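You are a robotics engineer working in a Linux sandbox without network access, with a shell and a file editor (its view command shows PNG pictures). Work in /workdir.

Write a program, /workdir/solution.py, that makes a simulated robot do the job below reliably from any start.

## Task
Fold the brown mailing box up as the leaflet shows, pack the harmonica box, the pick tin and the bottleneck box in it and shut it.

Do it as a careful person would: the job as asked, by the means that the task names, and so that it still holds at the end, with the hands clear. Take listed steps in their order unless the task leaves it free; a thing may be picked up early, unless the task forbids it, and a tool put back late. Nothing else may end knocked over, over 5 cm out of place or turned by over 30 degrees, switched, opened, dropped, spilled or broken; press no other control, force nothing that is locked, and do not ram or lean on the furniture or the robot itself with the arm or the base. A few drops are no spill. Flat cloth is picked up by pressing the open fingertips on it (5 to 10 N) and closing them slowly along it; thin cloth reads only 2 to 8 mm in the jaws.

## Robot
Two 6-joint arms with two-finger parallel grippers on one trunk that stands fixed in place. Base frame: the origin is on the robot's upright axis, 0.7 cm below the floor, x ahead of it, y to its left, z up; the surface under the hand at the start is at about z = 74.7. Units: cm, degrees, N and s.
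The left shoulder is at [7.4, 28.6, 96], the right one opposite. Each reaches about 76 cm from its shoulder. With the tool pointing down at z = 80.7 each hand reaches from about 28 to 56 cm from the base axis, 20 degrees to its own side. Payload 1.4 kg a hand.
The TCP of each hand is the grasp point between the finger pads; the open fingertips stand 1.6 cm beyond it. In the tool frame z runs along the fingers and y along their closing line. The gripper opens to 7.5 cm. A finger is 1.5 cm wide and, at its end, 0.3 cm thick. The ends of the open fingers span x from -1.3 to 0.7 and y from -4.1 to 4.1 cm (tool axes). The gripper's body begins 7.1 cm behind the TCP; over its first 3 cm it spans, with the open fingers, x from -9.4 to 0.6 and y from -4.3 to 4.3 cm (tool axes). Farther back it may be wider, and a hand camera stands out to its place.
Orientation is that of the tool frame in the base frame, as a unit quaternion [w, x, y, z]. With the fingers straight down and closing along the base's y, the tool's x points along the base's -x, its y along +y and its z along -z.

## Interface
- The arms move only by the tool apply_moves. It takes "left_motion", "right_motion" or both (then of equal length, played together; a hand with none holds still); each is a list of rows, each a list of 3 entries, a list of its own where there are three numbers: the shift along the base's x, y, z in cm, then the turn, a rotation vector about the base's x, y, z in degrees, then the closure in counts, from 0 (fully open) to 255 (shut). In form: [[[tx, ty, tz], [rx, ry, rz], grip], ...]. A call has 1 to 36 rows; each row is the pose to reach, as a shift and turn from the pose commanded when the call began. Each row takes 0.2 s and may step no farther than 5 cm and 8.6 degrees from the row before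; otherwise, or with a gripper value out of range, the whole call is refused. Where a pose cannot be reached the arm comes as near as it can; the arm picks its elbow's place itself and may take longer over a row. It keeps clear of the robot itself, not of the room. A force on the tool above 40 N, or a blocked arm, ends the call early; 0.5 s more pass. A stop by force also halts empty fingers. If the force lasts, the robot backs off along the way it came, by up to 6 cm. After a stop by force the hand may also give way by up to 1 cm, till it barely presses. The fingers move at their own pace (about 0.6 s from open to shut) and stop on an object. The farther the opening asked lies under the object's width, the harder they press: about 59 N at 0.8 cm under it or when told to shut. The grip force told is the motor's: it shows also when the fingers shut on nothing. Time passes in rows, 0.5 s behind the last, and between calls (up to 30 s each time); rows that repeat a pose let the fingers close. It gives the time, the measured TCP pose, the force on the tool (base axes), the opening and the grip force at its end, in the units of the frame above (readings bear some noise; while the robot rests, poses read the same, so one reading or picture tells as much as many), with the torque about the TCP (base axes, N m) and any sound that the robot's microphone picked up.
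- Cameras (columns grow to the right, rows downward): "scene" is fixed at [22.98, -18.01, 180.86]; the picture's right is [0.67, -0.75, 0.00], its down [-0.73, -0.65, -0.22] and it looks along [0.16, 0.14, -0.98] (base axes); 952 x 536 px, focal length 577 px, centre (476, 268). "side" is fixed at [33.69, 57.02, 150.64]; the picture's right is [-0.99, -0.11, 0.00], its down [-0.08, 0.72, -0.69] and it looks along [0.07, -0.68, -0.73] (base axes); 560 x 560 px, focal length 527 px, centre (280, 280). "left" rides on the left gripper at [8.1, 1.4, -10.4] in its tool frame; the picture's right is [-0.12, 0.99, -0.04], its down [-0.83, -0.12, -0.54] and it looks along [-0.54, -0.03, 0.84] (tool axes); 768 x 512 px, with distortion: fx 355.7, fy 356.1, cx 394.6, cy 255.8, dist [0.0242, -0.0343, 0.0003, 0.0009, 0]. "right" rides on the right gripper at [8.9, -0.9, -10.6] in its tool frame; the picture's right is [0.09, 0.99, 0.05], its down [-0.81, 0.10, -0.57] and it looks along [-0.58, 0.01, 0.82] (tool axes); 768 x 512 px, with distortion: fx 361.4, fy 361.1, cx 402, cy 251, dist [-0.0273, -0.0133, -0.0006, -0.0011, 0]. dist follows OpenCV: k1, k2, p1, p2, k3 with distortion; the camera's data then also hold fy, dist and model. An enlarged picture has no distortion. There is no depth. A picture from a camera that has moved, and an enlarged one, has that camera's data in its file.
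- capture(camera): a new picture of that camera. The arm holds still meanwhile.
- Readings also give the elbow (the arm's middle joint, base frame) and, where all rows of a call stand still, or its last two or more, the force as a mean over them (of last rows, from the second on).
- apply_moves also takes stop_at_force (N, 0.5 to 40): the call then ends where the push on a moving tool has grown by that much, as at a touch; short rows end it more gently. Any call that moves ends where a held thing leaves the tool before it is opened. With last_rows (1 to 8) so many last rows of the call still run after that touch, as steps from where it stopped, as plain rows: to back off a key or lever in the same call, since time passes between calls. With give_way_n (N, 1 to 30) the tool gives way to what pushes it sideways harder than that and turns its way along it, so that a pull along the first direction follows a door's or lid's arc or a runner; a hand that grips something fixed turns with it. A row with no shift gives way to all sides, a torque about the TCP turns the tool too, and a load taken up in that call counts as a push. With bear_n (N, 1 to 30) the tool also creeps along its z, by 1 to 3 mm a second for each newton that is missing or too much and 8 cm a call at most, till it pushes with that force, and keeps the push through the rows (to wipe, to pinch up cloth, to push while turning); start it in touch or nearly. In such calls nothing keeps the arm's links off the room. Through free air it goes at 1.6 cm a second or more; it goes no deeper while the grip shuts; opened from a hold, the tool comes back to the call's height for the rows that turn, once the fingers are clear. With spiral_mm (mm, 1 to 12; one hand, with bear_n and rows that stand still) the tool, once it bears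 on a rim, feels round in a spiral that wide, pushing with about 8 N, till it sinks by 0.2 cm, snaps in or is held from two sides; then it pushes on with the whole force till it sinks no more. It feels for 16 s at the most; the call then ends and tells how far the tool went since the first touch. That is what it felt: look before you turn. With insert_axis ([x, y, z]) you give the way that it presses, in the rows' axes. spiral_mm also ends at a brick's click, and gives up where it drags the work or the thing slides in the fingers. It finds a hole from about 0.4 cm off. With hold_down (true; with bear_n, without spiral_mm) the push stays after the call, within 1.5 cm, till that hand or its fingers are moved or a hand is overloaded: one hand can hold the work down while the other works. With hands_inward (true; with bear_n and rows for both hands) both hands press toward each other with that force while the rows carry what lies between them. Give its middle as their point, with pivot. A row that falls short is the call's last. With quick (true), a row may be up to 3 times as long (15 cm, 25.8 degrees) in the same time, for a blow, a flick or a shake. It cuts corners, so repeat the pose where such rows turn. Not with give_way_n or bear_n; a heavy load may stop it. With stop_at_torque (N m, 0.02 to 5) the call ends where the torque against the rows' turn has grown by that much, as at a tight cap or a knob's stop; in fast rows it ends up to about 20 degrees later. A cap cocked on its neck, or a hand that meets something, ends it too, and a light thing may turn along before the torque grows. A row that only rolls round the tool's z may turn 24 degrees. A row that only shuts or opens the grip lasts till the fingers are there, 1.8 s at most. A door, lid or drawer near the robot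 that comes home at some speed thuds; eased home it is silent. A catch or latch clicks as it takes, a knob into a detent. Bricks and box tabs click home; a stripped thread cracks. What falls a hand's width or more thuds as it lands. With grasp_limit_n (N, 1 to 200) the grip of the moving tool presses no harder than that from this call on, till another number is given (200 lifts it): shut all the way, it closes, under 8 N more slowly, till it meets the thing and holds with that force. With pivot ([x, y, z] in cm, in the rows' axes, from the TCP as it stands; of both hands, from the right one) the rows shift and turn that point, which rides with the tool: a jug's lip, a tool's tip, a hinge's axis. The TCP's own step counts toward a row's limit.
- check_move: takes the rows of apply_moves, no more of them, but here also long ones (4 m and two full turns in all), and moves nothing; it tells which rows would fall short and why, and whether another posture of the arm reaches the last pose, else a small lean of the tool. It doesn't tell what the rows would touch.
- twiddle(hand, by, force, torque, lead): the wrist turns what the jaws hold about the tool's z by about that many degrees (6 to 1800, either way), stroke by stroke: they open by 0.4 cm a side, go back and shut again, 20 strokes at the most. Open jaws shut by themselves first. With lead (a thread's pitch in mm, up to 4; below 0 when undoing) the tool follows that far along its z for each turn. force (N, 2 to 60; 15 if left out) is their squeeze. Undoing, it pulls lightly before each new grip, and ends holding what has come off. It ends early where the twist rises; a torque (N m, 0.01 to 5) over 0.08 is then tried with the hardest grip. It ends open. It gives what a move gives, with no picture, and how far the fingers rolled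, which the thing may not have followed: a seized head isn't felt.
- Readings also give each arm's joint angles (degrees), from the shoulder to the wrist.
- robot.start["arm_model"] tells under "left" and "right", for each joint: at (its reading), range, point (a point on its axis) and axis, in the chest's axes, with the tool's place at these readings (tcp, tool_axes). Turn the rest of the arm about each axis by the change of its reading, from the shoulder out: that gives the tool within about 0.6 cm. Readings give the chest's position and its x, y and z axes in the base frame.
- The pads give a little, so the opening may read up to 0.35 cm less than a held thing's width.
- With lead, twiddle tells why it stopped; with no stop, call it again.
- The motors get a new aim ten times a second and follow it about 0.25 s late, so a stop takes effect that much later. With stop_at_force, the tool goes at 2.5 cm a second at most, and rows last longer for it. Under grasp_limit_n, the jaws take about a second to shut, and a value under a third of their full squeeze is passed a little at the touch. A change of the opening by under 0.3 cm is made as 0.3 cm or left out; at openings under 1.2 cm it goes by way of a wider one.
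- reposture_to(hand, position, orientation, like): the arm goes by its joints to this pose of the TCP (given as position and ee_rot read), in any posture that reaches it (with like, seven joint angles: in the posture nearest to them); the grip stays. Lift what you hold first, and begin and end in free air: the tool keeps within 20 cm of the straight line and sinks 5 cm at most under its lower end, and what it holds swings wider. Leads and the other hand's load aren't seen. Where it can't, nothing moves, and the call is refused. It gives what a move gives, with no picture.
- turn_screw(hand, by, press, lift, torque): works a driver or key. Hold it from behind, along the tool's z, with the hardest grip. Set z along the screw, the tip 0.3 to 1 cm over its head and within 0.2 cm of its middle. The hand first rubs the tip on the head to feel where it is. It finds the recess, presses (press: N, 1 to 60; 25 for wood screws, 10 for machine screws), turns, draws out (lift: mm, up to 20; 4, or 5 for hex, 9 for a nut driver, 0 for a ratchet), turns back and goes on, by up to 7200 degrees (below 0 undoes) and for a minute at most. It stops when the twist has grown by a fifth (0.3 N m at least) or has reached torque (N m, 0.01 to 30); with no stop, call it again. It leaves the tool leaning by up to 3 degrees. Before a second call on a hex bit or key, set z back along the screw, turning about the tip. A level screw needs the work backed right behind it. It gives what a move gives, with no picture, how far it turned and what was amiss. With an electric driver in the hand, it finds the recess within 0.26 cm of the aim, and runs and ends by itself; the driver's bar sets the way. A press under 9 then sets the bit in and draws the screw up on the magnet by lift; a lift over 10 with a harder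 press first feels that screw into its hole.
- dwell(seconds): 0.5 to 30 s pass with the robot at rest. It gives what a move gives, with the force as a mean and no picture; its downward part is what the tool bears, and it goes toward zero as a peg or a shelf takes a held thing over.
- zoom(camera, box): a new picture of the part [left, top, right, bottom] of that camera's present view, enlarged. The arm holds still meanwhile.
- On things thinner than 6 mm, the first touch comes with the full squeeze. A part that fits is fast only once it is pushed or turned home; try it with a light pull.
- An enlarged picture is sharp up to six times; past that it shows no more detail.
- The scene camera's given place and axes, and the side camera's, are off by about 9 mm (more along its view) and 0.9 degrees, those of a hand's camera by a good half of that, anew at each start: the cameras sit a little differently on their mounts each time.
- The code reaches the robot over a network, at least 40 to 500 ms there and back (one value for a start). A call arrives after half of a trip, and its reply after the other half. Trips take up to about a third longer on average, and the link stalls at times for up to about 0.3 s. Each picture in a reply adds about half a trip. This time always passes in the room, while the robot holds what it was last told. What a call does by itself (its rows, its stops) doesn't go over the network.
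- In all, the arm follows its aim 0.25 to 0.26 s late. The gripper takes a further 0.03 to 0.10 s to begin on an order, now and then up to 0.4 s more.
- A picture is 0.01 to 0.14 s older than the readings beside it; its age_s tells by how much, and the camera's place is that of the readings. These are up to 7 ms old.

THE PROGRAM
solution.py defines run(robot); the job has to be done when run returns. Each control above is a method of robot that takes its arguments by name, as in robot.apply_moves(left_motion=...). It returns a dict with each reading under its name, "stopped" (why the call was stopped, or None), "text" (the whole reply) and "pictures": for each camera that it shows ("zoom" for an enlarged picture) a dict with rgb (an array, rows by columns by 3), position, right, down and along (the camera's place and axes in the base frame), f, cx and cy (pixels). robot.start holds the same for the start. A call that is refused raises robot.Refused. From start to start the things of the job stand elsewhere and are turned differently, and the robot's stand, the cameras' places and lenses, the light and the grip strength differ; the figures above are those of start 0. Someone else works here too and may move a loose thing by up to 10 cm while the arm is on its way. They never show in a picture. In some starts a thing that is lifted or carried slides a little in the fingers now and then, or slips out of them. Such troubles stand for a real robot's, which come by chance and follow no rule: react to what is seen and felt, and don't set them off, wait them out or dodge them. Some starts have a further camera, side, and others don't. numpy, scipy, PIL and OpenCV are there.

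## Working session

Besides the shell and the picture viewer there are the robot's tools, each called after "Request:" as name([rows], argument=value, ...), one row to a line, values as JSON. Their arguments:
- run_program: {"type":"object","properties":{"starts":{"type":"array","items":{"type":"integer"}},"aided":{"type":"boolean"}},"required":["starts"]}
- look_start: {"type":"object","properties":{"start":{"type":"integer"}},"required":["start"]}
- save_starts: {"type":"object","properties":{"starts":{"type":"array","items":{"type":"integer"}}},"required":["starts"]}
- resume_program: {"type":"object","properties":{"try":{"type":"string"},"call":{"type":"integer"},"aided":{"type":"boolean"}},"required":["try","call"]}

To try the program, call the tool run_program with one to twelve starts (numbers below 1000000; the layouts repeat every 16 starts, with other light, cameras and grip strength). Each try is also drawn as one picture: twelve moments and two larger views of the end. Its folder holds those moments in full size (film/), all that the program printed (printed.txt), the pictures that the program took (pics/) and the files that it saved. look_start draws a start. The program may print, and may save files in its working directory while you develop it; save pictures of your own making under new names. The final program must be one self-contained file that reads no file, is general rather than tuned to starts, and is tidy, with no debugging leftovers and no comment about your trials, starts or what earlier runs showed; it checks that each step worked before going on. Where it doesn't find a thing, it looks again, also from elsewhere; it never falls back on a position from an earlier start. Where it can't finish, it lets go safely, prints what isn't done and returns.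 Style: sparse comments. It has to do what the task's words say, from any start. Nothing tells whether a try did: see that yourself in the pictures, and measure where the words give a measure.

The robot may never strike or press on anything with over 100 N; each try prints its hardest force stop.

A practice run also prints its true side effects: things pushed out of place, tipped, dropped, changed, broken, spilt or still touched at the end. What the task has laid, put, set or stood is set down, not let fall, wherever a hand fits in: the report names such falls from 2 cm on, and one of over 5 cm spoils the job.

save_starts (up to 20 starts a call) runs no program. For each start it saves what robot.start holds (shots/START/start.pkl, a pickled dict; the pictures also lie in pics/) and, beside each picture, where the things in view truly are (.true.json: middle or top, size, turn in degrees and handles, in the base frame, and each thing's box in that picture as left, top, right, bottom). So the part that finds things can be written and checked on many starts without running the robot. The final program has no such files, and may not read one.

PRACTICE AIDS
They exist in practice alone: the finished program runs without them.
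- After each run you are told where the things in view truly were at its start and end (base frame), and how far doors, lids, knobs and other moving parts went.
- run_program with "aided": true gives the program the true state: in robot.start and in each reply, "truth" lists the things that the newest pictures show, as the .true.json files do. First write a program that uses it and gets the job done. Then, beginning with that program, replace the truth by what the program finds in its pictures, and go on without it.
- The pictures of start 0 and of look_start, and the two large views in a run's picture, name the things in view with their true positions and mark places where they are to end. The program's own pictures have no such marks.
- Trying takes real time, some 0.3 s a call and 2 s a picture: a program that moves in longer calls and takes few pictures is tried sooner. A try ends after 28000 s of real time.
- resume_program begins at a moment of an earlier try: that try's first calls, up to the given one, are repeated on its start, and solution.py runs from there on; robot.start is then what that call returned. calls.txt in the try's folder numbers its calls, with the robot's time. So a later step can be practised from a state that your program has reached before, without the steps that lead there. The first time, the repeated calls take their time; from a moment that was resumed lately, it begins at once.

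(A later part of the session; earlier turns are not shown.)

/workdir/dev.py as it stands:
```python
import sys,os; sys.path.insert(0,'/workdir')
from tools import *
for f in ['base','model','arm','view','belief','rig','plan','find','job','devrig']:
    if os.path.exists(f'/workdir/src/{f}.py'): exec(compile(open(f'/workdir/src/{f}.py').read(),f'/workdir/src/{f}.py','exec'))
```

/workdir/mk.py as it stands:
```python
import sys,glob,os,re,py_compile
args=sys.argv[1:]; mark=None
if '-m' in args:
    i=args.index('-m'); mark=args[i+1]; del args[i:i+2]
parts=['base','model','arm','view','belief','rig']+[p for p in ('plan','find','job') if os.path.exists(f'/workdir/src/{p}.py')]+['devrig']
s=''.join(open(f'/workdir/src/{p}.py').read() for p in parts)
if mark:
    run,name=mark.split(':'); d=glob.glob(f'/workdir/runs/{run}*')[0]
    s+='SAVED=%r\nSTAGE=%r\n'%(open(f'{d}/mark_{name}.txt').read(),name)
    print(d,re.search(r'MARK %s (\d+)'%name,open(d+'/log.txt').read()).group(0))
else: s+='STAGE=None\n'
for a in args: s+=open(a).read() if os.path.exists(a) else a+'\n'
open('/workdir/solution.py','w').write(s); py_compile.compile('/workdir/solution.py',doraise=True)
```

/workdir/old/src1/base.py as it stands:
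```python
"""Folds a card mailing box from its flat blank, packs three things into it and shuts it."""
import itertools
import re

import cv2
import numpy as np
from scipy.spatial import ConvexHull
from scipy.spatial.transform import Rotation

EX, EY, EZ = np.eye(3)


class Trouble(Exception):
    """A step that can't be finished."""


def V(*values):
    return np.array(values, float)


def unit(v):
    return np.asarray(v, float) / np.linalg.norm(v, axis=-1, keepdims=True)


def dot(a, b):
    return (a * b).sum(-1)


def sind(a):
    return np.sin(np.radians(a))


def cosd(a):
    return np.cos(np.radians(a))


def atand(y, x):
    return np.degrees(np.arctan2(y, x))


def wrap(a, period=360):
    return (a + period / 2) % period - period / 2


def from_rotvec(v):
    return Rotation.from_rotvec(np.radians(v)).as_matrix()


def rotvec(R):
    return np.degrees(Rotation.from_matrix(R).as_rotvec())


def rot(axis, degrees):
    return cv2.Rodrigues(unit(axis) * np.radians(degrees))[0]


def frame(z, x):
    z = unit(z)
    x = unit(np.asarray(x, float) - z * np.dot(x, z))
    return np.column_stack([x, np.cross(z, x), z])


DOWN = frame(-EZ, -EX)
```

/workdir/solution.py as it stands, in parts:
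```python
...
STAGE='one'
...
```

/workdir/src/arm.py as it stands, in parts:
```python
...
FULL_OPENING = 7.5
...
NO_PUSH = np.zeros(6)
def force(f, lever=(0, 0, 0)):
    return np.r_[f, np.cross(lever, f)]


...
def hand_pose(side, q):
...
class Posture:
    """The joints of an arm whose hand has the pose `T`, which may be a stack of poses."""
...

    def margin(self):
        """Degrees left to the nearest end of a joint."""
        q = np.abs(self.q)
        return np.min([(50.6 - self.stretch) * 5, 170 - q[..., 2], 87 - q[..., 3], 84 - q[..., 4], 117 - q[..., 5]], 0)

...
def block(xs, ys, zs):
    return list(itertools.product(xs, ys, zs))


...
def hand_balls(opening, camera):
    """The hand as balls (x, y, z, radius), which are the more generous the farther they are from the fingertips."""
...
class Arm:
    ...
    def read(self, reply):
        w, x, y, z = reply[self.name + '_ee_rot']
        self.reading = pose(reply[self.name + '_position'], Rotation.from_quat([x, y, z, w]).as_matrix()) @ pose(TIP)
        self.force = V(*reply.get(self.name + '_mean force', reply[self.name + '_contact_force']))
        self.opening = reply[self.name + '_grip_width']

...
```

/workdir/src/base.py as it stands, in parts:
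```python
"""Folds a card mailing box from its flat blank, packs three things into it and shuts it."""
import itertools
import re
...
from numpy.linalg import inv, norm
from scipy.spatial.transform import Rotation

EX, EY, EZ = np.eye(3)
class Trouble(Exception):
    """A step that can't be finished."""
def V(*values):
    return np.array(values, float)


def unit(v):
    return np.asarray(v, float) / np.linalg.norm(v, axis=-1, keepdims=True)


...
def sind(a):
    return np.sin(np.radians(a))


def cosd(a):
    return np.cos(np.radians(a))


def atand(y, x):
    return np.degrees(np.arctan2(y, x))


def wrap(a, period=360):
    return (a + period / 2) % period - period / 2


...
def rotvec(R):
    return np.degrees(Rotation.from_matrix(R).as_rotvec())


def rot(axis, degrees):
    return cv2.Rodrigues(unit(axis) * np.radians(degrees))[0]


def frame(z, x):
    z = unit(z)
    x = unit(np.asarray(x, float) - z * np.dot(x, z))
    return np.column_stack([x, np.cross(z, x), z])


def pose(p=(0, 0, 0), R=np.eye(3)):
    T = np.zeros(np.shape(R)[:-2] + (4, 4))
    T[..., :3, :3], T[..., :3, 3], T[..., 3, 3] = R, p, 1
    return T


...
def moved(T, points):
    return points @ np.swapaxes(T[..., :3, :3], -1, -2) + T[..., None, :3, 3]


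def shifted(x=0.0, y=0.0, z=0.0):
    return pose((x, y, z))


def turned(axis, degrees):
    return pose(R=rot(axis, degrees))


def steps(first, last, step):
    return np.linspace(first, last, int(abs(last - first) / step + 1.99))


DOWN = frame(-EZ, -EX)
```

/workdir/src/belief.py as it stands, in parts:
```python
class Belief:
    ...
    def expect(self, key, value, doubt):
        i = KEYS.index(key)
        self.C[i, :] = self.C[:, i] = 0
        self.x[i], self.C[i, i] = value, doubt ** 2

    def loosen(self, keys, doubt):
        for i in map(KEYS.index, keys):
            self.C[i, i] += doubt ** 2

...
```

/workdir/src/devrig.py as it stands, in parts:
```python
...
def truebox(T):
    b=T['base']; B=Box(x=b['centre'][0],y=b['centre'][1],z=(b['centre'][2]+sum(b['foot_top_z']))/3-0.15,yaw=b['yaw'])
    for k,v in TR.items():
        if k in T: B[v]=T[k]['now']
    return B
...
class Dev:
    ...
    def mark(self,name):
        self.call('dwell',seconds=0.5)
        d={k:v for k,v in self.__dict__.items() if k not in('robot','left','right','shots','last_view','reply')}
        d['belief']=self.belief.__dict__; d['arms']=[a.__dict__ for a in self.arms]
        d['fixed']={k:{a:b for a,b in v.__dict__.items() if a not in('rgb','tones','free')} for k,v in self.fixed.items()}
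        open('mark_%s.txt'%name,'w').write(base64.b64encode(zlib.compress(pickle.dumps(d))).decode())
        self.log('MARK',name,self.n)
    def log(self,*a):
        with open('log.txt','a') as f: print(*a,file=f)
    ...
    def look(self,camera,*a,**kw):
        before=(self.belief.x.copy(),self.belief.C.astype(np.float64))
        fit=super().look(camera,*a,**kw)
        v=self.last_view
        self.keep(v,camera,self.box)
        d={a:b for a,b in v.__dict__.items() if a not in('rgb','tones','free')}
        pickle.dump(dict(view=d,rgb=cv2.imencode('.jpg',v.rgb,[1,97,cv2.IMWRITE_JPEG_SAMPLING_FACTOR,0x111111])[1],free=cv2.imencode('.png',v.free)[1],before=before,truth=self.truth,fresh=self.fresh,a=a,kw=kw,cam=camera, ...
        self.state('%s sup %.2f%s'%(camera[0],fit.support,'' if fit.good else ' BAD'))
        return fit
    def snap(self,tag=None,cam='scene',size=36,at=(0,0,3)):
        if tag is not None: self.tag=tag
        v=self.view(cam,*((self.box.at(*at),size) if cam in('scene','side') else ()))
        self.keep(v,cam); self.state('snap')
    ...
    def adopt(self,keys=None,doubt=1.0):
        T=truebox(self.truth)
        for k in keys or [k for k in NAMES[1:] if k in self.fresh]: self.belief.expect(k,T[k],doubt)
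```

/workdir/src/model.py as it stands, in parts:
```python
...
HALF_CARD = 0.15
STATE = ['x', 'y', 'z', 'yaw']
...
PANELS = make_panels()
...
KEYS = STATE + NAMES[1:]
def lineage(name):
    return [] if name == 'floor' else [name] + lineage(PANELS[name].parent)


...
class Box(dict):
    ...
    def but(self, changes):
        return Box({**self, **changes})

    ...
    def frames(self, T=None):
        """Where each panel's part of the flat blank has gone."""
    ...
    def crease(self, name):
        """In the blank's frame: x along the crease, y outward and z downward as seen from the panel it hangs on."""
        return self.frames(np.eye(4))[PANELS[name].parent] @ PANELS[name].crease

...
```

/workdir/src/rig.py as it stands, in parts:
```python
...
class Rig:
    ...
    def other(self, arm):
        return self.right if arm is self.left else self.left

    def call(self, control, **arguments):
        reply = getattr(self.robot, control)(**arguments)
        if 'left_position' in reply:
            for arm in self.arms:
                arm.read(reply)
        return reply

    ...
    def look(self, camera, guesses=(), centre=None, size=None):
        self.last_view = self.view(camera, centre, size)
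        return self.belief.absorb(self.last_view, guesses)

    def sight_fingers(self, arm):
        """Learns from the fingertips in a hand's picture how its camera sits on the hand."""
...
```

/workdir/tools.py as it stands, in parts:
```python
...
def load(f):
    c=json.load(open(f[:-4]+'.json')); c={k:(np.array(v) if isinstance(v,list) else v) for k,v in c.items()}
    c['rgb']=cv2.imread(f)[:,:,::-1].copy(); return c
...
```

```bash
cd /workdir && python3 - <<'E'
def sub(f,a,b):
    s=open(f).read(); assert a in s,(f,a); open(f,'w').write(s.replace(a,b,1))
sub('src/arm.py','''    def margin(self):
        """Degrees left to the nearest end of a joint."""
        q = np.abs(self.q)''','''    def margin(self, zeros=0):
        """Degrees left to the nearest end of a joint."""
        q = np.abs(self.q - zeros)''')
E
cat > src/plan.py <<'E'


# ---------------------------------------------------------------- planning

TIP_BALLS, FINGER_BALLS = 12, 52
SHELF_MIDDLE, SHELF_HALF = V(0, 0, 84), V(14, 37, 6)
Stage = collections.namedtuple('Stage', 'T opening angles floor', defaults=({}, np.eye(4)))


def lean(degrees):
    return turned(-EX, degrees)


def spot(out, up, inward=0.0):
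    """A hand's frame beside a crease, with the jaws across it and leaning `inward`."""
    return shifted(0, out, -up) @ lean(inward)


def on_flap(angle, radius):
    """The frame of a hand that holds a flap by its faces, `radius` from the crease."""
    return lean(angle - 90) @ shifted(z=-radius)


def grips(places, tilts, cost):
    """Ways to set the hand in a frame: along its x, tilted about the closing line, either way round."""
    ways = list(itertools.product(places, tilts, (0, 180)))
    return (np.array([shifted(x) @ turned(EY, tilt) @ turned(EZ, flip) for x, tilt, flip in ways]),
            np.array([cost(x, tilt) for x, tilt, _ in ways]))


def gap(balls, others):
    (P, r), (Q, s) = balls, others
    Q, s = Q.reshape(-1, 3), np.broadcast_to(s, Q.shape[:-1]).ravel()
    return ((cdist(P.reshape(-1, 3), Q) - s).min(1).reshape(P.shape[:-1]) - r).min(-1)


def hand_at(arm, T, opening):
    balls = hand_balls(opening, arm.camera)
    return moved(T, balls[:, :3]), balls[:, 3]


def room(balls, box, floor=None, held=()):
    """How far balls are from the table and the box. In the blank's frame, if the floor's pose in it is given."""
    P, r = balls
    distances = box.distances(P, floor)
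    for name in held:
        distances[name][..., :FINGER_BALLS] = np.inf
    least = np.min([*distances.values(), P[..., 2] - (box['z'] if floor is None else 0)], 0)
    return (least - r)[..., TIP_BALLS if held else 0:].min(-1)


class Stroke:
    """A hand's work on the box: its stages in the frame `base`, the grips to choose from and the panels it touches."""

    def __init__(self, base, stages, ways, held, back_off=4.0, steadied=False):
        self.base, self.stages, (self.grips, self.costs) = base, stages, ways
        self.held, self.back_off, self.steadied = held, back_off, steadied
        first = base @ stages[0].T @ self.grips @ shifted(z=-back_off)
        self.poses = np.stack([first] + [stage.floor @ base @ stage.T @ self.grips for stage in stages], 1)
        self.rooms = None

    def room(self, arm, box):
        if self.rooms is None:
            self.rooms = np.min([room(hand_at(arm, self.poses[:, i], stage.opening), box.but(stage.angles), stage.floor, self.held)
                                 for i, stage in enumerate(self.stages[:1] + self.stages)], 0)
        return 0.5 + self.rooms


class Planner(Rig):
    """Scores are in cm of clearance, or the like of it; 1 is ample and 0 is none."""

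    def ease(self, arm, T):
        posture = Posture(arm.side, T)
        P, r = arm.bulk(posture)
        shelf = norm(np.maximum(np.abs(P - SHELF_MIDDLE) - SHELF_HALF, 0), axis=-1)
        seats = norm(np.maximum(np.abs(np.abs(P) - V(6, 30, 93)) - V(0, 0, 4), 0), axis=-1) - 6
        body = np.delete(np.minimum(shelf, seats) - r, [4, 5, 6], -1).min(-1)
        return np.minimum((posture.margin(arm.error[:6]) - 2) / 10, (body - 1) / 3)

    def scores(self, arm, stroke, box):
        return np.minimum(self.ease(arm, box.T @ stroke.poses).min(1), np.minimum(stroke.room(arm, box), 1))

    def bulk(self, arm, T=None):
        return arm.bulk(Posture(arm.side, arm.pose if T is None else T))

    def way_cost(self, arm, T):
        return np.abs(Posture(arm.side, T).q - Posture(arm.side, arm.pose).q).max(-1) / 1000

    def choose(self, stroke, box):
        """The best (score, arm, grip, pose of the other hand that steadies the box)."""
        options = []
        for arm in self.arms:
            scores = self.scores(arm, stroke, box)
            costs = stroke.costs + self.way_cost(arm, box.T @ stroke.poses[:, 0])
            best = [i for i in np.argsort(costs - scores) if scores[i] > 0]
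            if not stroke.steadied:
                options += [(scores[i] - costs[i], scores[i], arm, stroke.grips[i], None) for i in best[:1]]
            elif best:
                holds, hold_scores, hold_costs = self.holds(self.other(arm), stroke, box)
                holder = self.bulk(self.other(arm), box.T @ holds)
                for i in best[::len(best) // 20 + 1]:
                    both = np.minimum(np.minimum(hold_scores, scores[i]), (gap(holder, self.bulk(arm, box.T @ stroke.poses[i])) - 2) / 4)
                    j = np.argmax(both - hold_costs - (both <= 0))
                    options.append((both[j] - hold_costs[j] - costs[i], both[j], arm, stroke.grips[i], holds[j]))
        return max([o for o in options if o[1] > 0], key=lambda o: o[0], default=(0, 0, None, None, None))[1:]

    def holds(self, arm, stroke, box):
        """Poses in which shut fingers can press the blank on the table, with their scores and costs."""
        states = [box.but(stage.angles) for stage in stroke.stages[::-2]]
        points = block((-5.5, 0, 5.5), (-5.5, 0, 5.5), [0.3])
        for name, ys in (('lid', (17, 24)), ('inner', (-12, -17.5))):
            if all(abs(state[n]) < 4 for state in states for n in lineage(name)):
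                points += block((-4.5, 4.5), ys, [0.3])
        tilts = [(0, 0)] + list(itertools.product((22, 40), range(0, 360, 45)))
        Rs = [rot(EZ, way) @ rot(EX, tilt) @ rot(EZ, roll) @ DOWN for tilt, way in tilts for roll in range(0, 360, 60)]
        poses = np.concatenate([pose(p, np.array(Rs)) for p in points])
        scores = np.minimum(self.ease(arm, box.T @ poses), self.ease(arm, box.T @ poses @ shifted(z=-4)))
        keep = np.argsort(-scores)[:max((scores > 0).sum(), 1)]
        poses, scores = poses[keep], np.minimum(scores[keep], 1)
        for state in states:
            scores = np.minimum(scores, room(hand_at(arm, poses, 0), state, np.eye(4), ['floor']) * 1.5)
        stays = np.abs(box.T @ poses - arm.aim).max((1, 2)) < 1
        stays &= self.way_cost(arm, box.T @ poses) < 0.008
        return poses, scores, self.way_cost(arm, box.T @ poses) + 0.5 * (1 + poses[:, 2, 2]) + 0.2 * ~stays

    def route(self, arm, goal, opening, load=None):
        """Poses on a clear way to `goal`, or None. `load` is what the hand holds, as balls in its frame."""
        ends, box, rng = np.array([arm.aim, goal]), self.box, np.random.default_rng(0)
        q = Posture(arm.side, ends).q
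        shares = np.r_[np.linspace(0, 1, 6, False), np.linspace(1, 2, 28, False), np.linspace(2, 3, 7)]
        blend = np.maximum(1 - np.abs(shares[:, None] - np.arange(4)), 0)
        for scatter, count in ((0, 1), (12, 6), (30, 12)):
            knots = []
            for height in (0, 7, 12, 18, 26, 34) * count:
                raised = [shifted(z=max(box['z'] + height - T[2, 3], 0)) @ T for T in ends]
                vias = Posture(arm.side, np.array(raised)).q + rng.normal(size=(2, 6)) * scatter * V(1, 0.5, 0.5, 1, 1, 2)
                knots.append([q[0], *np.clip(vias, [-140, -60, 40, -78, -76, -108], [140, 100, 160, 78, 76, 108]), q[1]])
            T = hand_pose(arm.side, blend @ np.array(knots))
            hand, bulk = hand_at(arm, T, max(opening, arm.opening)), self.bulk(arm, T)
            parts = [hand, (bulk[0][..., 4:, :], bulk[1][4:])] + ([(moved(T, load[0]), load[1])] if load else [])
            clear = np.min([np.minimum(room(part, box), self.clear_of_things(part)) for part in parts]
                           + [3 * self.ease(arm, T), gap(bulk, self.bulk(self.other(arm))) - 1.5], 0)
            turn = np.degrees(norm(np.diff(T[..., :3, :3], axis=1), axis=(2, 3)) / 1.414)
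            rows = np.cumsum(np.maximum(norm(np.diff(T[..., :3, 3], axis=1), axis=2) / 3.8, turn / 7.2), 1)
            rows = np.pad(rows, ((0, 0), (1, 0)))
            needed = np.minimum(np.minimum(clear[:, :1] + 0.5 * rows, clear[:, -1:] + 0.5 * (rows[:, -1:] - rows)) - 0.4, 2.0)
            short = np.maximum(needed - clear, 0).max(1)
            i = np.argmin(rows[:, -1] + 30 * short)
            if short[i] < 0.1 + scatter / 35:
                at = np.interp(steps(0, rows[i, -1], 1), rows[i], shares)[1:-1]
                return [*hand_pose(arm.side, np.maximum(1 - np.abs(at[:, None] - np.arange(4)), 0) @ knots[i]), goal]
        return None

    def travel(self, arm, goal, opening=None, load=None):
        opening = arm.wanted_opening if opening is None else opening
        self.let_up(arm)
        way = self.route(arm, goal, opening, load)
        if way is None or gap(self.bulk(arm, goal), self.bulk(self.other(arm))) < 2:
            self.park(self.other(arm))
            way = self.route(arm, goal, opening, load)
        if way is None or not self.move(arm, [(T, opening) for T in way], step=4.4, turn=8):
            raise Trouble('the %s hand found no clear way' % arm.name)

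    def park(self, arm):
        self.let_up(arm)
        goal = pose((17, 54 * arm.side, 99), rot(EZ, 50 * arm.side) @ DOWN)
        if norm(goal - arm.aim) > 1:
            self.move(arm, [(T,) for T in self.route(arm, goal, arm.opening) or [arm.aim]], step=4.4, turn=8)

    def let_up(self, arm):
        """Takes a hand off the blank that it has been steadying."""
        if arm.push.any():
            self.move(arm, [(None, None, NO_PUSH), (arm.aim @ shifted(z=-4),)])

    def steady(self, arm, hold):
        T = self.box.T @ hold
        if not (arm.push.any() and self.way_cost(arm, T) < 0.008 and norm(T - arm.aim) < 2):
            self.travel(arm, T @ shifted(z=-4), 0)
            self.move(arm, [(T @ shifted(z=-1),), (T,), (None, None, force(-12 * EZ))], step=1.5)
E
cat > src/job.py <<'E'


# ---------------------------------------------------------------- folding

WALL = 5.11
KEPT = 0.57


class Work:
    """A hand set for a stroke."""

    def __init__(self, rig, stroke, arm, grip):
        self.rig, self.stroke, self.arm, self.grip = rig, stroke, arm, grip

    @property
    def base(self):
        return self.rig.box.T @ self.stroke.base

    def at(self, T):
        return self.base @ T @ self.grip

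    @property
    def now(self):
        return inv(self.base) @ self.arm.pose @ inv(self.grip)

    def push(self, out, up, lever=(0, 0, 0)):
        R = self.base[:3, :3]
        return force(R @ V(0, out, -up), R @ lever)

    def move(self, path, **options):
        return self.rig.move(self.arm, [(None if w[0] is None else self.at(w[0]), *w[1:]) for w in path], **options)

    def go(self, T=None, opening=None, push=None, **options):
        return self.move([(T, opening, push)], **options)

    def leave(self, opening):
        self.go(None, opening, NO_PUSH)
        self.rig.go(self.arm, self.arm.aim @ shifted(z=-self.stroke.back_off), step=2)


class Folder(Planner):
    def begin(self, stroke):
        """Brings a hand before its work, and the other onto the blank if the stroke needs that."""
        score, arm, grip, hold = self.choose(stroke, self.box)
        if arm is None:
            raise Trouble('no hand reaches')
        work, first = Work(self, stroke, arm, grip), stroke.stages[0]
        self.travel(arm, work.at(first.T) @ shifted(z=-stroke.back_off), first.opening)
        if stroke.steadied:
            self.steady(self.other(arm), hold)
        else:
            self.park(self.other(arm))
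        self.look(arm.name)
        self.home_in(arm, work.at(first.T) @ shifted(z=-stroke.back_off))
        return work

    def review(self, arm, expected, slid=0.7, doubt=6):
        """Looks what a stroke has done; it may also have left the creases as they were."""
        before = {name: self.box[name] for name in expected}
        self.belief.loosen(['x', 'y'], slid)
        self.belief.loosen(['yaw'], 3 * slid)
        for name, angle in expected.items():
            self.belief.expect(name, angle, max(doubt, abs(angle - before[name]) / 3))
        for camera in self.fixed:
            self.look(camera, [before, expected], self.box.at(0, 5, 2), 56)
        self.look(arm.name)

    def break_crease(self, name):
        """One fingertip pins the floor while the other catches the flap's edge, and the hand rolls over the first."""
        def rolled(angle, opening=WALL + 1.5, inner=-0.8):
            return spot(inner, HALF_CARD, angle) @ shifted(y=opening / 2)
        work = self.begin(Stroke(self.box.crease(name), [Stage(rolled(-4), WALL + 1.5), Stage(rolled(30), 6, {name: 35})],
                                 grips(range(-6, 7, 2), (-15, -7, 0, 7, 15), lambda x, t: abs(x) / 50 + abs(t) / 40), [name], 2.0))
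        arm = work.arm
        work.move([(rolled(-4),), (None, None, work.push(0, -24))], step=1)
        inner = work.now[1, 3] - arm.opening / 2
        work.go(rolled(-4, WALL - inner, inner), WALL - 0.7, rest=4, grasp_limit_n=18)
        caught = arm.opening > WALL - 0.4
        if caught:
            width, inner = arm.opening, work.now[1, 3] - arm.opening / 2
            work.move([(rolled(a, width - a / 50, inner), None, work.push(0, -24, -lean(a)[:3, 1] * width / 2))
                       for a in steps(0, 30, 4)], rest=2)
        work.leave(FULL_OPENING)
        self.review(arm, {name: 10 * caught})

    def stand_up(self, name):
        """Shuts the jaws on a raised flap while the hand climbs with its edge."""
        start = self.box[name]
        edge, bite = WALL * cosd(start), WALL * sind(start) - 0.1
        down = spot(edge + 0.7, 0, -3) @ shifted(y=-3.5)
        work = self.begin(Stroke(self.box.crease(name), [Stage(down, 7), Stage(spot(0, WALL - bite), 6, {name: 90})],
                                 grips(range(-6, 7, 2), range(-30, 31, 10), lambda x, t: abs(x) / 50 + abs(t) / 80), [name], bite + 1.5))
        work.move([(down, None, work.push(0, -3)), (spot(edge - 2.5, 0, -3), 5)], step=1)
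        work.go(spot(edge - 1.5, 0.5), 0, rest=2, grasp_limit_n=55)
        work.move([(spot(WALL * cosd(a) - (bite * cosd(a) + 0.3) / sind(a) / 2, WALL * sind(a) - bite), None, NO_PUSH)
                   for a in steps(max(start, 40), 90, 15)], step=1, rest=8)
        work.go(spot(1, WALL - bite), 6)
        work.leave(6)
        self.review(work.arm, {name: 46}, 1.5)

    def overbend(self, name, angle):
        """One fingertip pins the floor while the other presses the wall over it, so that it springs back to upright."""
        opening, tilt = 7.4, 30
        inner = min(WALL * cosd(self.box[name]) + 0.3 - opening, -3.3)

        def rolled(a, width=opening):
            return spot(inner, HALF_CARD, a) @ shifted(y=width / 2)
        down = shifted(0, 0.5, -0.8) @ rolled(3)
        work = self.begin(Stroke(self.box.crease(name), [Stage(down, opening), Stage(rolled(tilt, 5), 5, {name: 90}),
                                                         Stage(rolled(tilt, 2), 2, {name: angle})],
                                 grips(range(-6, 7, 2), range(-30, 31, 10), lambda x, t: abs(x) / 50 + abs(t) / 80), [name], 5.5))
        work.move([(down,), (shifted(z=-0.8) @ rolled(3),), (rolled(3),), (None, None, work.push(0, -18, -EY * 3.7))], step=1.5)
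        inner = work.now[1, 3] - opening / 2
        last = (0.3 - inner * sind(angle)) / sind(angle - tilt) - 0.2
        path = [(rolled(a, w), w, work.push(0, -18, -lean(a)[:3, 1] * w / 2))
                for a, w in [(10, 7), (17, 6.4), (24, 5.8)] + [(tilt, w) for w in steps(5.2, last, 0.5)]]
        work.move(path, grasp_limit_n=40, rest=2)
        self.call('dwell', seconds=5)
        work.move(path[::-2], step=2, turn=8)
        work.go(rolled(8), opening, NO_PUSH)
        work.leave(opening)
        self.review(work.arm, {name: KEPT * angle})

    def fold_ear(self, name, angle):
        side, start = PANELS[name].parent, self.box[name]
        state = {side: min(self.box[side], 84)}
        base = self.box.but(state).crease(name)
        up = np.sign(base[2, 0])
        stages = [Stage(on_flap(a, 4.3), 3.5 if a == start else 0.3, {name: a, **state}) for a in np.linspace(start, angle, 7)]
        work = self.begin(Stroke(base, stages, grips([11.6 * up], up * np.arange(-135, -44, 15), lambda x, t: abs(abs(t) - 90) / 150),
                                 [name], 4, True))
        work.go(stages[0].T, step=1.5)
        work.go(None, 0, grasp_limit_n=20)
        work.move([(on_flap(a, 4.3),) for a in steps(start, angle, 7)])
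        self.call('dwell', seconds=5)
        work.move([(on_flap(a, 4.3),) for a in steps(angle, KEPT * angle, 7)])
        work.leave(3)
        self.review(work.arm, {name: KEPT * angle}, 0.3)

    def rock(self, name, angle):
        """Holds a side wall and rocks the box over a crease, which the table then bends."""
        hinge = PANELS[name].crease

        def floor(a):
            return hinge @ lean(-a) @ inv(hinge)
        strokes = [Stroke(self.box.crease(side), [Stage(on_flap(88, 1.6), 4 if a == 0 else 0.3, {name: a}, floor(a))
                                                  for a in np.linspace(0, angle, 4)],
                          grips(range(-6, 7, 3), range(-45, 46, 9), lambda x, t: 0), [side], 5.5) for side in ('side+', 'side-')]
        work = self.begin(max(strokes, key=lambda s: self.choose(s, self.box)[0]))
        base = work.stroke.base
        work.go(on_flap(88, 1.6), step=1.5)
        work.go(None, 0, grasp_limit_n=55)
        held = shifted(z=work.now[2, 3] + 1.6) @ on_flap(88, 1.6)
        path = [(inv(base) @ floor(a) @ base @ held, None, work.push(0, -4)) for a in steps(0, angle, 5)]
        work.move(path)
        self.call('dwell', seconds=4)
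        work.move(path[::-1])
        work.leave(3)
        self.review(work.arm, {name: 0.45 * angle}, 1.5)

    def roll_front(self):
        """The back of a finger lifts the front wall and tips the inner wall over the ears; the jaws press it home."""
        box = self.box
        base = box.crease('front')

        def stage(front, roll, tilt, bite, opening):
            angles = {'front': front, 'top': roll / 2, 'inner': roll / 2}
            edge = inv(base) @ box.but(angles).frames(np.eye(4))['inner'] @ V(0, -19.8, 0, 1)
            along = max(front + roll, 104 + tilt)
            tip = spot(edge[1] - bite * cosd(along), -edge[2] - bite * sind(along), tilt)
            return Stage(tip @ shifted(y=opening / 2 + 0.2 * cosd(roll)), opening, angles)
        front, roll = box['front'], box['top'] + box['inner']
        rise = [stage(a, roll, (a - 90) * 0.5 - 10, 2.0, 0) for a in steps(front, 90, 12)]
        over = [stage(90, a, np.interp(a, [0, 60], [-10, 0]), np.interp(a, [0, 135], [2.0, 1.1]),
                      np.interp(a, [0, 60, 105, 135], [0, 6, 6, 3.8])) for a in steps(roll + 10, 135, 12)]
        start = Stage(shifted(y=1.2) @ rise[0].T, 0, rise[0].angles)
        shut = Stage(spot(-0.33, 1.8), 1, dict(front=90, top=90, inner=90))
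        work = self.begin(Stroke(base, [start] + rise[1::2] + over[::2] + [shut],
                                 grips((-1.5, 0, 1.5), range(-40, 41, 10), lambda x, t: abs(x) / 20 + abs(t) / 100),
                                 ['front', 'top', 'inner'], 4, True))
        work.go(start.T)
        work.move([(s.T, 0, work.push(-3 * sind(s.angles['front']), 3 * cosd(s.angles['front']))) for s in rise], step=1.2)
        for s in over:
            a = 90 + 2 * s.angles['top']
            work.go(s.T, s.opening, work.push(-6 * sind(a), 6 * cosd(a)), step=1.2)
        self.snap()
        work.go(spot(-1, 2.2), 2.5, work.push(0, -2), grasp_limit_n=25)
        work.go(shut.T, 0, NO_PUSH, rest=5)
        self.snap()
        work.leave(4)
        self.review(work.arm, shut.angles, 0.5)
E
sed -i 's/^import itertools/import collections\nimport itertools/; s/^from scipy.spatial.transform/from scipy.spatial.distance import cdist\nfrom scipy.spatial.transform/' src/base.py
cat > exp/common.py <<'E'
class G(Dev,Folder):
    def clear_of_things(self,balls): return 9+0*balls[0][...,0,0]
    def choose(self,stroke,box):
        t=time.time(); r=super().choose(stroke,box)
        self.log('  choose %.2f'%r[0],r[1] and (r[1].name,r[2][0,3],round(atand(r[2][0,2],r[2][2,2]))),'' if r[3] is None else (r[3][:2,3],r[3][:3,2]),'%.1fs'%(time.time()-t))
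        return r
    def review(self,*a,**k):
        v=self.verbose; self.verbose=False
        super().review(*a,**k); self.verbose=v
        T=truebox(self.truth); b=self.box
        bad=[k for k in KEYS if (k in self.fresh or k in STATE) and abs(wrap(T[k]-b[k]))>(1 if k in 'xyz' else 5)]
        if bad: self.log('  ADOPT',bad); self.adopt(bad,0.3)
    def travel(self,*a,**k):
        v=self.verbose; self.verbose=False
        super().travel(*a,**k); self.verbose=v
    def home_in(self,*a,**k):
        v=self.verbose; self.verbose=False
        super().home_in(*a,**k); self.verbose=v
def boot(g):
    T=truebox(g.truth); L,R=g.arms
    for k,d in (('x',.05),('y',.05),('z',.05),('yaw',.5)): g.belief.expect(k,T[k],d)
    b=g.box; c=b.at(0,3,0)
    for a in (R,L):
        g.park(g.other(a))
        head=unit((c-V(6,30*a.side,0))*[1,1,0])
        for i,(t,yaw,h) in enumerate(((0.3,0,12),(0.3,60,9),(0.7,-50,6))):
            P=pose(c+EZ*h,frame(head*t-EZ,rot(EZ,yaw)@-head))
            while Posture(a.side,P).margin()<6: P=pose(-head)@P
            g.travel(a,P,7.5 if i==0 else 0); g.tag='cal'
            if i<2: g.sight_fingers(a) or g.log('no fingers')
            g.look(a.name)
    for cam in g.fixed: g.look(cam,centre=c,size=56)
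    g.mark('boot')
E
cat > exp/e10.py <<'E'
def run(robot):
    g=G(robot)
    if STAGE is None: boot(g)
    g.verbose=True
    for n in ('side+','side-'):
        g.tag='break'
        for _ in range(2):
            if g.box[n]<7: g.break_crease(n)
        if g.box[n]<7: return
        g.tag='stand'
        for _ in range(2):
            if g.box[n]<38: g.stand_up(n)
        g.tag='over'; g.overbend(n,145)
    g.mark('sides')
E
python3 mk.py exp/common.py exp/e10.py && cat > tmp/t.py <<'E'
from dev import *
rng=np.random.default_rng(0)
q=np.array([[-30,30,90,40,20,-50.],[10,10,120,-30,-60,100]])
print(Posture(1,hand_pose(1,q)).q, len(hand_balls(2,V(8,1,-12))))
print(PANELS['side+'].crease)
E
./py tmp/t.py
```

```text
[[-30.  30.  90.  40.  20. -50.]
 [ 10.  10. 120. -30. -60. 100.]] 68
[[ 0.    1.   -0.    8.65]
 [ 1.    0.   -0.    0.  ]
 [ 0.    0.   -1.    0.15]
 [ 0.    0.    0.    1.  ]]
```

Request:
run_program(starts=[10], aided=true)

```text
start 10: the program crashed; ended at 90 s after 62 calls; force stops 0; side effects: none; picture: runs/028_start10/film.png
truly, at the start (base frame, cm): brown mailing box middle [38.5, 14.1, 74.4], turned 164.0 degrees; harmonica box middle [59.8, -23.0, 76.4], turned -25.0 degrees; brown mailing box inside top [38.5, 14.0, 74.6], turned 164.0 degrees; pick tin middle [61.7, -15.2, 76.3], turned 22.0 degrees; bottleneck box middle [68.2, -9.4, 76.6], turned 163.0 degrees; brown mailing box right side middle [27.7, 17.2, 74.4], turned to 0.0 degrees (shut 90.0, open 0.0); brown mailing box right back ear middle [24.6, 5.9, 74.4], turned to 0.0 degrees (shut 90.0, open 0.0); brown mailing box back wall middle [35.4, 2.8, 74.4], turned to -0.0 degrees (shut 90.0, open 0.0); brown mailing box lid flap middle [29.5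, -18.3, 74.4], turned to 0.0 degrees (shut 90.0, open 0.0); brown mailing box right front ear middle [30.9, 28.5, 74.4], turned to -0.0 degrees (shut 90.0, open 0.0); brown mailing box front wall middle [41.7, 25.4, 74.4], turned to -0.0 degrees (shut 90.0, open 0.0); brown mailing box lid middle [32.4, -7.9, 74.4], turned to 0.0 degrees (shut 90.0, open 0.0); brown mailing box left side middle [49.3, 11.1, 74.4], turned to 0.0 degrees (shut 90.0, open 0.0); brown mailing box right lid wing middle [22.4, -5.5, 74.4], turned to 0.0 degrees (shut 90.0, open 0.0); brown mailing box wall top middle [42.4, 28.2, 74.4], turned to -0.0 degrees (shut 90.0, open 0.0); brown mailing box left back ear middle [46.2, -0.1, 74.4], turned to 0.0 degrees (shut 90.0, open 0.0)
truly, at the end (base frame, cm): brown mailing box middle [42.1, 12.8, 74.4], turned 162.0 degrees; harmonica box middle [59.8, -23.0, 76.4], turned -25.0 degrees; brown mailing box inside top [42.0, 12.6, 74.6], turned 162.0 degrees; pick tin middle [61.7, -15.2, 76.3], turned 22.0 degrees; bottleneck box middle [68.2, -9.4, 76.6], turned 163.0 degrees; brown mailing box right side middle [32.7, 15.9, 76.7], turned to 61.8 degrees (shut 90.0, open 0.0); brown mailing box right front ear middle [36.4, 27.0, 76.7], turned to -0.0 degrees (shut 90.0, open 0.0); brown mailing box right back ear middle [29.0, 4.8, 76.7], turned to -0.0 degrees (shut 90.0, open 0.0); brown mailing box front wall middle [45.8, 23.9, 74.4], turned to 0.1 degrees (shut 90.0, open 0.0); brown mailing box back wall middle [38.4, 1.6, 74.4], turned to -0.0 degrees (shut 90.0, open 0.0); brown mailing box wall top middle [46.7, 26.6, 74.4], turned to -0.0 degrees (shut 90.0, open 0.0); brown mailing box inner wall middle [47.6, 29.3, 74.4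], turned to -0.0 degrees (shut 90.0, open 0.0); brown mailing box left side middle [52.7, 9.2, 74.5], turned to 1.2 degrees (shut 90.0, open 0.0); brown mailing box right lid wing middle [25.1, -6.1, 74.4], turned to 0.0 degrees (shut 90.0, open 0.0); brown mailing box left front ear middle [56.4, 20.4, 74.5], turned to 0.2 degrees (shut 90.0, open 0.0); brown mailing box left back ear middle [49.0, -1.8, 74.5], turned to 0.0 degrees (shut 90.0, open 0.0)
truly, parts that move: brown mailing box right side turns from 90 (shut) to 0 (open) degrees: 0 at the start, 0 to 107.5 on the way, 61.8 at the end; brown mailing box right back ear turns from 90 (shut) to 0 (open) degrees: 0 at the start, 0 to 0 on the way, -0 at the end; brown mailing box back wall turns from 90 (shut) to 0 (open) degrees: -0 at the start, -0.3 to -0 on the way, -0 at the end; brown mailing box lid flap turns from 90 (shut) to 0 (open) degrees: 0 at the start, 0 to 0 on the way, 0 at the end; brown mailing box right front ear turns from 90 (shut) to 0 (open) degrees: -0 at the start, -0 to -0 on the way, -0 at the end; brown mailing box front wall turns from 90 (shut) to 0 (open) degrees: -0 at the start, -0 to 0.2 on the way, 0.1 at the end; brown mailing box lid turns from 90 (shut) to 0 (open) degrees: 0 at the start, 0 to 0 on the way, 0 at the end; brown mailing box left side turns from 90 (shut) to 0 (open) degrees: 0 at the start, 0 to 1.3 on the way, 1.2 at the end
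Traceback (most recent call last):
  File "solution.py", line 1270, in run
    if g.box[n]<7: g.break_crease(n)
                   ~~~~~~~~~~~~~~^^^
  File "solution.py", line 1018, in break_crease
    work = self.begin(Stroke(self.box.crease(name), [Stage(rolled(-4), WALL + 1.5), Stage(rolled(30), 6, {name: 35})],
  File "solution.py", line 992, in begin
    raise Trouble('no hand reaches')
<run_path>.Trouble: no hand reaches
```

```bash
cd /workdir && ./lg | sed -E '/ sup /! s/box [^)]*\)//'; tail -5 $(ls -dt runs/* | head -1)/printed.txt
```

```text
runs/028_start10
[5] cal r sup 0.81: box 38.5 14.1 164 (+0.0 +0.0 +0.0 -0)  | R[0.2 2.8 12.6] F[4 12 -2] w7.5
[9] cal r sup 0.82: box 38.5 14.1 164 (+0.0 +0.0 +0.0 -0)  | R[-0.1 3.3 8.5] F[1 8 -1] w0.0
[11] cal r sup 0.85: box 38.5 14.1 164 (+0.0 +0.0 +0.0 +0)  | R[0.1 3.0 5.6] F[0 -1 0] w0.0
[16] cal l sup 0.81: box 38.5 14.1 164 (+0.0 +0.0 +0.0 +0)  | L[0.2 2.6 12.2] F[3 -0 -0] w7.5
[20] cal l sup 0.75: box 38.5 14.1 164 (+0.0 +0.0 +0.0 +0)  | L[0.1 3.2 9.0] F[-1 -0 1] w0.0
[22] cal l sup 0.83: box 38.5 14.1 164 (+0.0 +0.0 +0.0 +0)  | L[-0.0 3.0 5.8] F[-2 0 -4] w0.0
[23] cal s sup 0.76: box 38.5 14.1 164 (+0.0 +0.0 +0.0 +0)  | L[-0.0 3.0 5.8] F[-2 0 -4] w0.0
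[24] cal s sup 0.72: box 38.5 14.1 164 (+0.0 +0.0 +0.0 +0)  | L[-0.0 3.0 5.8] F[-2 0 -4] w0.0
MARK boot 25
  choose 1.00 ('left', np.float64(0.0), 0)  0.0s
[27] break l sup 0.55: box 38.5 14.1 164 (+0.0 +0.0 +0.0 +0)  | L[11.3 -0.3 2.3] F[-0 1 4] w6.6
[30] break :   | L[11.6 0.1 -0.2] F[2 -0 28] w6.5
[31] break :   | L[11.3 0.1 -0.1] F[3 1 25] w5.3
[32] break :  S+=34 | L[11.3 -0.2 1.3] F[2 0 23] w4.7
[33] break :  S+=10 | L[12.0 -0.2 2.1] F[5 -1 1] w7.5
[34] break :  S+=10 | L[9.8 0.1 3.0] F[-4 2 -4] w7.5
[35] break s sup 0.76: box 38.8 14.0 164 (+0.0 -0.1 +0.0 -1) S+=10 | L[10.2 0.2 3.0] F[-4 2 -4] w7.5
[36] break s sup 0.77: box 38.8 14.0 164 (+0.1 -0.1 +0.0 -1) S+=10 | L[10.2 0.1 3.0] F[-4 2 -4] w7.5
[37] break l sup 0.76: box 38.8 14.0 164 (+0.0 -0.1 +0.0 -0) S+=10 | L[10.2 0.0 3.1] F[-4 2 -4] w7.5
  choose 1.00 ('left', np.float64(0.0), 0)  0.0s
[39] stand l sup 0.73: box 38.8 14.0 164 (+0.0 -0.1 +0.0 -0) S+=10 | L[10.8 0.0 2.9] F[0 0 3] w7.2
[41] stand :  S+=10 | L[11.2 -0.1 0.0] F[2 -0 2] w5.4
[42] stand :  S+=34 | L[11.4 -0.1 1.7] F[4 -0 14] w1.6
[43] stand :  S-=1 S+=85 | L[8.2 -0.3 4.8] F[2 0 1] w0.2
[44] stand :  S-=1 S+=45 | L[9.7 -0.3 4.5] F[-2 0 0] w6.0
[45] stand :  S-=1 S+=45 | L[9.7 -0.3 4.5] F[-1 0 -0] w6.0
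[46] stand :  S-=1 S+=45 | L[9.7 -0.3 6.6] F[-3 1 -4] w6.0
[47] stand s sup 0.81: box 41.2 13.2 162 (+0.0 -0.1 +0.0 +0) S-=1 S+=45 | L[12.2 -0.0 6.6] F[-3 0 -4] w6.0
[48] stand s sup 0.76: box 41.2 13.2 162 (+0.0 -0.1 +0.0 +0) S-=1 S+=45 | L[12.2 -0.0 6.6] F[-3 0 -4] w6.0
[49] stand l sup 0.68: box 41.2 13.2 162 (+0.0 -0.1 +0.0 +0) S-=1 S+=45 | L[12.2 -0.1 6.6] F[-3 1 -4] w6.0
  choose 0.97 ('left', np.float64(0.0), 0)  0.0s
[51] over l sup 0.66: box 41.2 13.2 162 (+0.0 -0.1 +0.0 +0) S-=1 S+=45 | L[9.0 -0.1 6.9] F[1 0 -0] w7.4
[53] over :  S-=1 S+=45 | L[9.3 0.2 0.3] F[2 -0 18] w7.4
[54] over :  S-=1 S+=108 | L[7.7 0.3 0.6] F[6 -0 17] w2.0
[56] over :  S-=1 S+=62 | L[10.2 0.4 0.9] F[-2 2 19] w6.9
[57] over :  S-=1 S+=62 | L[10.1 -0.0 0.9] F[1 -0 -1] w7.4
[58] over :  S-=1 S+=62 | L[9.9 0.0 0.8] F[-0 1 -1] w7.4
[59] over :  S-=1 S+=62 | L[8.6 0.1 6.1] F[1 -1 -2] w7.4
[60] over s sup 0.79: box 42.1 12.8 162 (-0.0 -0.1 +0.0 -0) S-=1 S+=62 | L[9.5 0.1 6.1] F[1 -1 -2] w7.4
[61] over s sup 0.76: box 42.1 12.8 162 (-0.1 -0.1 +0.0 -0) S-=1 S+=62 | L[9.5 0.1 6.1] F[1 -1 -2] w7.4
[62] over l sup 0.78: box 42.1 12.8 162 (-0.1 -0.1 +0.0 -0) S-=1 S+=62 | L[9.5 0.1 6.1] F[1 -1 -2] w7.4
  choose 0.00 None  0.0s
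    work = self.begin(Stroke(self.box.crease(name), [Stage(rolled(-4), WALL + 1.5), Stage(rolled(30), 6, {name: 35})],
                             grips(range(-6, 7, 2), (-15, -7, 0, 7, 15), lambda x, t: abs(x) / 50 + abs(t) / 40), [name], 2.0))
  File "solution.py", line 992, in begin
    raise Trouble('no hand reaches')
<run_path>.Trouble: no hand reaches
```

```bash
cd /workdir && python3 - <<'E'
s=open('src/job.py').read()
a=s.index("    def overbend"); b=s.index("    def fold_ear")
s=s[:a]+'''    def take_wall(self, work):
        work.go(work.stroke.stages[0].T, step=1.5)
        work.go(on_flap(88, 1.8), 0, grasp_limit_n=55, rest=4)

    def wall_stage(self, name):
        edge = WALL * cosd(self.box[name])
        return Stage(spot(edge / 2, 1.6), abs(edge) + 3)

    def overbend(self, name):
        """Bends a wall well past upright, so that it springs back to about upright."""
        for angle in (145, 135, 125, 115):
            stroke = Stroke(self.box.crease(name), [self.wall_stage(name)] + [Stage(on_flap(a, 2.2), 0.3, {name: a}) for a in (110, angle)],
                            grips(range(-6, 7, 2), range(-30, 31, 10), lambda x, t: abs(x) / 50 + abs(t) / 80), [name], 5)
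            if self.choose(stroke, self.box)[0] > 0.2:
                break
        work = self.begin(stroke)
        self.take_wall(work)
        work.move([(on_flap(a, 2.2),) for a in steps(90, angle, 7)])
        self.call('dwell', seconds=8)
        work.move([(on_flap(a, 2.2),) for a in steps(angle, 90, 7)])
        work.leave(5)
        self.review(work.arm, {name: KEPT * angle})

    def carry(self, goal):
        """Takes the box by a side wall and slides it to the pose `goal`."""
        floor = inv(self.box.T) @ goal
        strokes = [Stroke(self.box.crease(side), [self.wall_stage(side), Stage(on_flap(88, 1.8), 4, {}, floor)],
                          grips(range(-6, 7, 3), range(-40, 41, 10), lambda x, t: abs(x) / 50 + abs(t) / 80), [side], 5)
                   for side in ('side+', 'side-') if self.box[side] > 38]
        work = self.begin(max(strokes, key=lambda s: self.choose(s, self.box)[0]))
        self.take_wall(work)
        target = goal @ work.stroke.base @ on_flap(88, 2.0) @ work.grip
        self.go(work.arm, target, step=1.5, turn=3)
        for key, value in zip(STATE, (*goal[:3, 3], self.box['yaw'] + rotvec(floor[:3, :3])[2])):
            self.belief.x[KEYS.index(key)] = value
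        work.leave(5)
        self.review(work.arm, {}, 1.5)

'''+s[b:]
s=s.replace('''[Stage(on_flap(88, 1.6), 4 if a == 0 else 0.3, {name: a}, floor(a))
                                                  for a in np.linspace(0, angle, 4)],''','''[self.wall_stage(side)] + [Stage(on_flap(88, 1.8), 0.3, {name: a}, floor(a))
                                                  for a in np.linspace(angle / 3, angle, 3)],''')
s=s.replace('''        work.go(on_flap(88, 1.6), step=1.5)
        work.go(None, 0, grasp_limit_n=55)
        held = shifted(z=work.now[2, 3] + 1.6) @ on_flap(88, 1.6)
''','''        self.take_wall(work)
        held = on_flap(88, -work.now[2, 3])
''').replace('''        work.move(path[::-1])
        work.leave(3)''','''        work.move(path[::-1])
        work.leave(5)''')
open('src/job.py','w').write(s)
s=open('exp/common.py').read()
s=s.replace("r[1] and (r[1].name,r[2][0,3],round(atand(r[2][0,2],r[2][2,2])))","r[1] and '%s x%.0f t%.0f'%(r[1].name,r[2][0,3],atand(r[2][0,2],r[2][2,2]))")
s=s.replace("        super().review(*a,**k); self.verbose=v\n","        super().review(*a,**k); self.verbose=v; self.state('R sup')\n")
open('exp/common.py','w').write(s)
s=open('src/devrig.py').read()
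s=s.replace("        self.state('%s sup %.2f%s'","        if fit.support<0.5 or not fit.good: self.state('%s sup %.2f%s'")
open('src/devrig.py','w').write(s)
E
cat > lg <<'E'
#!/bin/bash
cd /workdir; if [ -n "$1" ]; then d=$(ls -d runs/$1* | head -1); else d=$(ls -dt runs/* | head -1); fi; echo $d; sed -E '/ sup/! s/box [^)]*\)//' $d/log.txt
E
cat > exp/e10.py <<'E'
def run(robot):
    g=G(robot)
    if STAGE is None: boot(g)
    try: job(g)
    except Trouble as e: g.log('TROUBLE',e)
def job(g):
    home=lambda: pose((35,7,g.box['z']),rot(EZ,170))
    if STAGE in (None,'boot'):
      for n in ('side+','side-'):
        g.tag='break'
        for _ in range(2):
            if g.box[n]<7: g.break_crease(n)
        if g.box[n]<7: return
        g.tag='stand'
        for _ in range(2):
            if g.box[n]<38: g.stand_up(n)
        g.tag='over'; g.overbend(n)
        g.tag='carry'
        if norm((g.box.T-home())[:3,3])>2: g.carry(home())
      g.mark('sides')
    if STAGE in (None,'boot','sides'):
      for n in ('front ear+','front ear-','back ear+','back ear-'):
        g.tag=n; g.fold_ear(n,155)
      g.mark('ears')
    g.verbose=True
    if STAGE in (None,'boot','sides','ears'):
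      g.tag='rock'; g.rock('front',55); g.mark('rocked')
    g.tag='roll'; g.roll_front(); g.mark('rolled')
E
python3 mk.py -m 028:boot exp/common.py exp/e10.py
```

```text
/workdir/runs/028_start10 MARK boot 25
```

Request:
resume_program(try="028_start10", call=25, aided=true)

```text
start 10: the program ran to its end; ended at 152 s after 74 calls; force stops 0; side effects: the hand isn't clear of wj box; picture: runs/029_start10/film.png
truly, at the start (base frame, cm): brown mailing box middle [38.5, 14.1, 74.4], turned 164.0 degrees; harmonica box middle [59.8, -23.0, 76.4], turned -25.0 degrees; brown mailing box inside top [38.5, 14.0, 74.6], turned 164.0 degrees; pick tin middle [61.7, -15.2, 76.3], turned 22.0 degrees; bottleneck box middle [68.2, -9.4, 76.6], turned 163.0 degrees; brown mailing box right side middle [27.7, 17.2, 74.4], turned to 0.0 degrees (shut 90.0, open 0.0); brown mailing box right back ear middle [24.6, 5.9, 74.4], turned to 0.0 degrees (shut 90.0, open 0.0); brown mailing box back wall middle [35.4, 2.8, 74.4], turned to -0.0 degrees (shut 90.0, open 0.0); brown mailing box lid flap middle [29.5, -18.3, 74.4], turned to 0.0 degrees (shut 90.0, open 0.0); brown mailing box right front ear middle [30.9, 28.5, 74.4], turned to -0.0 degrees (shut 90.0, open 0.0); brown mailing box front wall middle [41.7, 25.4, 74.4], turned to -0.0 degrees (shut 90.0, open 0.0); brown mailing box lid middle [32.4, -7.9, 74.4], turned to 0.0 degrees (shut 90.0, open 0.0); brown mailing box left side middle [49.3, 11.1, 74.4], turned to 0.0 degrees (shut 90.0, open 0.0); brown mailing box right lid wing middle [22.4, -5.5, 74.4], turned to 0.0 degrees (shut 90.0, open 0.0); brown mailing box wall top middle [42.4, 28.2, 74.4], turned to -0.0 degrees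 (shut 90.0, open 0.0); brown mailing box left back ear middle [46.2, -0.1, 74.4], turned to 0.0 degrees (shut 90.0, open 0.0)
truly, at the end (base frame, cm): brown mailing box middle [35.2, 7.3, 74.4], turned 170.0 degrees; harmonica box middle [59.8, -23.0, 76.4], turned -25.0 degrees; brown mailing box inside top [35.2, 7.2, 74.6], turned 170.0 degrees; pick tin middle [61.7, -15.2, 76.3], turned 22.0 degrees; bottleneck box middle [68.2, -9.4, 76.6], turned 163.0 degrees; brown mailing box left side middle [46.3, 5.4, 74.6], turned to 4.2 degrees (shut 90.0, open 0.0); brown mailing box left front ear middle [48.3, 17.0, 74.6], turned to 0.1 degrees (shut 90.0, open 0.0); brown mailing box front wall middle [37.3, 18.9, 74.4], turned to 0.3 degrees (shut 90.0, open 0.0); brown mailing box left back ear middle [44.3, -6.1, 74.6], turned to 0.7 degrees (shut 90.0, open 0.0); brown mailing box wall top middle [37.8, 21.7, 74.4], turned to 0.2 degrees (shut 90.0, open 0.0); brown mailing box back wall middle [33.2, -4.2, 74.4], turned to -0.0 degrees (shut 90.0, open 0.0); brown mailing box inner wall middle [38.3, 24.5, 74.5], turned to 0.0 degrees (shut 90.0, open 0.0); brown mailing box right side middle [26.4, 8.9, 77.0], turned to 82.5 degrees (shut 90.0, open 0.0); brown mailing box right front ear middle [28.4, 20.5, 76.9], turned to -0.9 degrees (shut 90.0, open 0.0); brown mailing box right back ear middle [24.3, -2.6, 76.9], turned to -0.8 degrees (shut 90.0, open 0.0); brown mailing box left lid wing middle [41.3, -17.3, 74.4], turned to 0.7 degrees (shut 90.0, open 0.0)
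truly, parts that move: brown mailing box right side turns from 90 (shut) to 0 (open) degrees: 0 at the start, 0 to 139.8 on the way, 82.5 at the end; brown mailing box right back ear turns from 90 (shut) to 0 (open) degrees: 0 at the start, -7.9 to 0 on the way, -0.8 at the end; brown mailing box back wall turns from 90 (shut) to 0 (open) degrees: -0 at the start, -0 to 0.6 on the way, -0 at the end; brown mailing box lid flap turns from 90 (shut) to 0 (open) degrees: 0 at the start, 0 to 0 on the way, 0 at the end; brown mailing box right front ear turns from 90 (shut) to 0 (open) degrees: -0 at the start, -7.6 to -0 on the way, -0.9 at the end; brown mailing box front wall turns from 90 (shut) to 0 (open) degrees: -0 at the start, -0.5 to 0.4 on the way, 0.3 at the end; brown mailing box lid turns from 90 (shut) to 0 (open) degrees: 0 at the start, -0.1 to 0.2 on the way, 0 at the end; brown mailing box left side turns from 90 (shut) to 0 (open) degrees: 0 at the start, 0 to 4.2 on the way, 4.2 at the end
```

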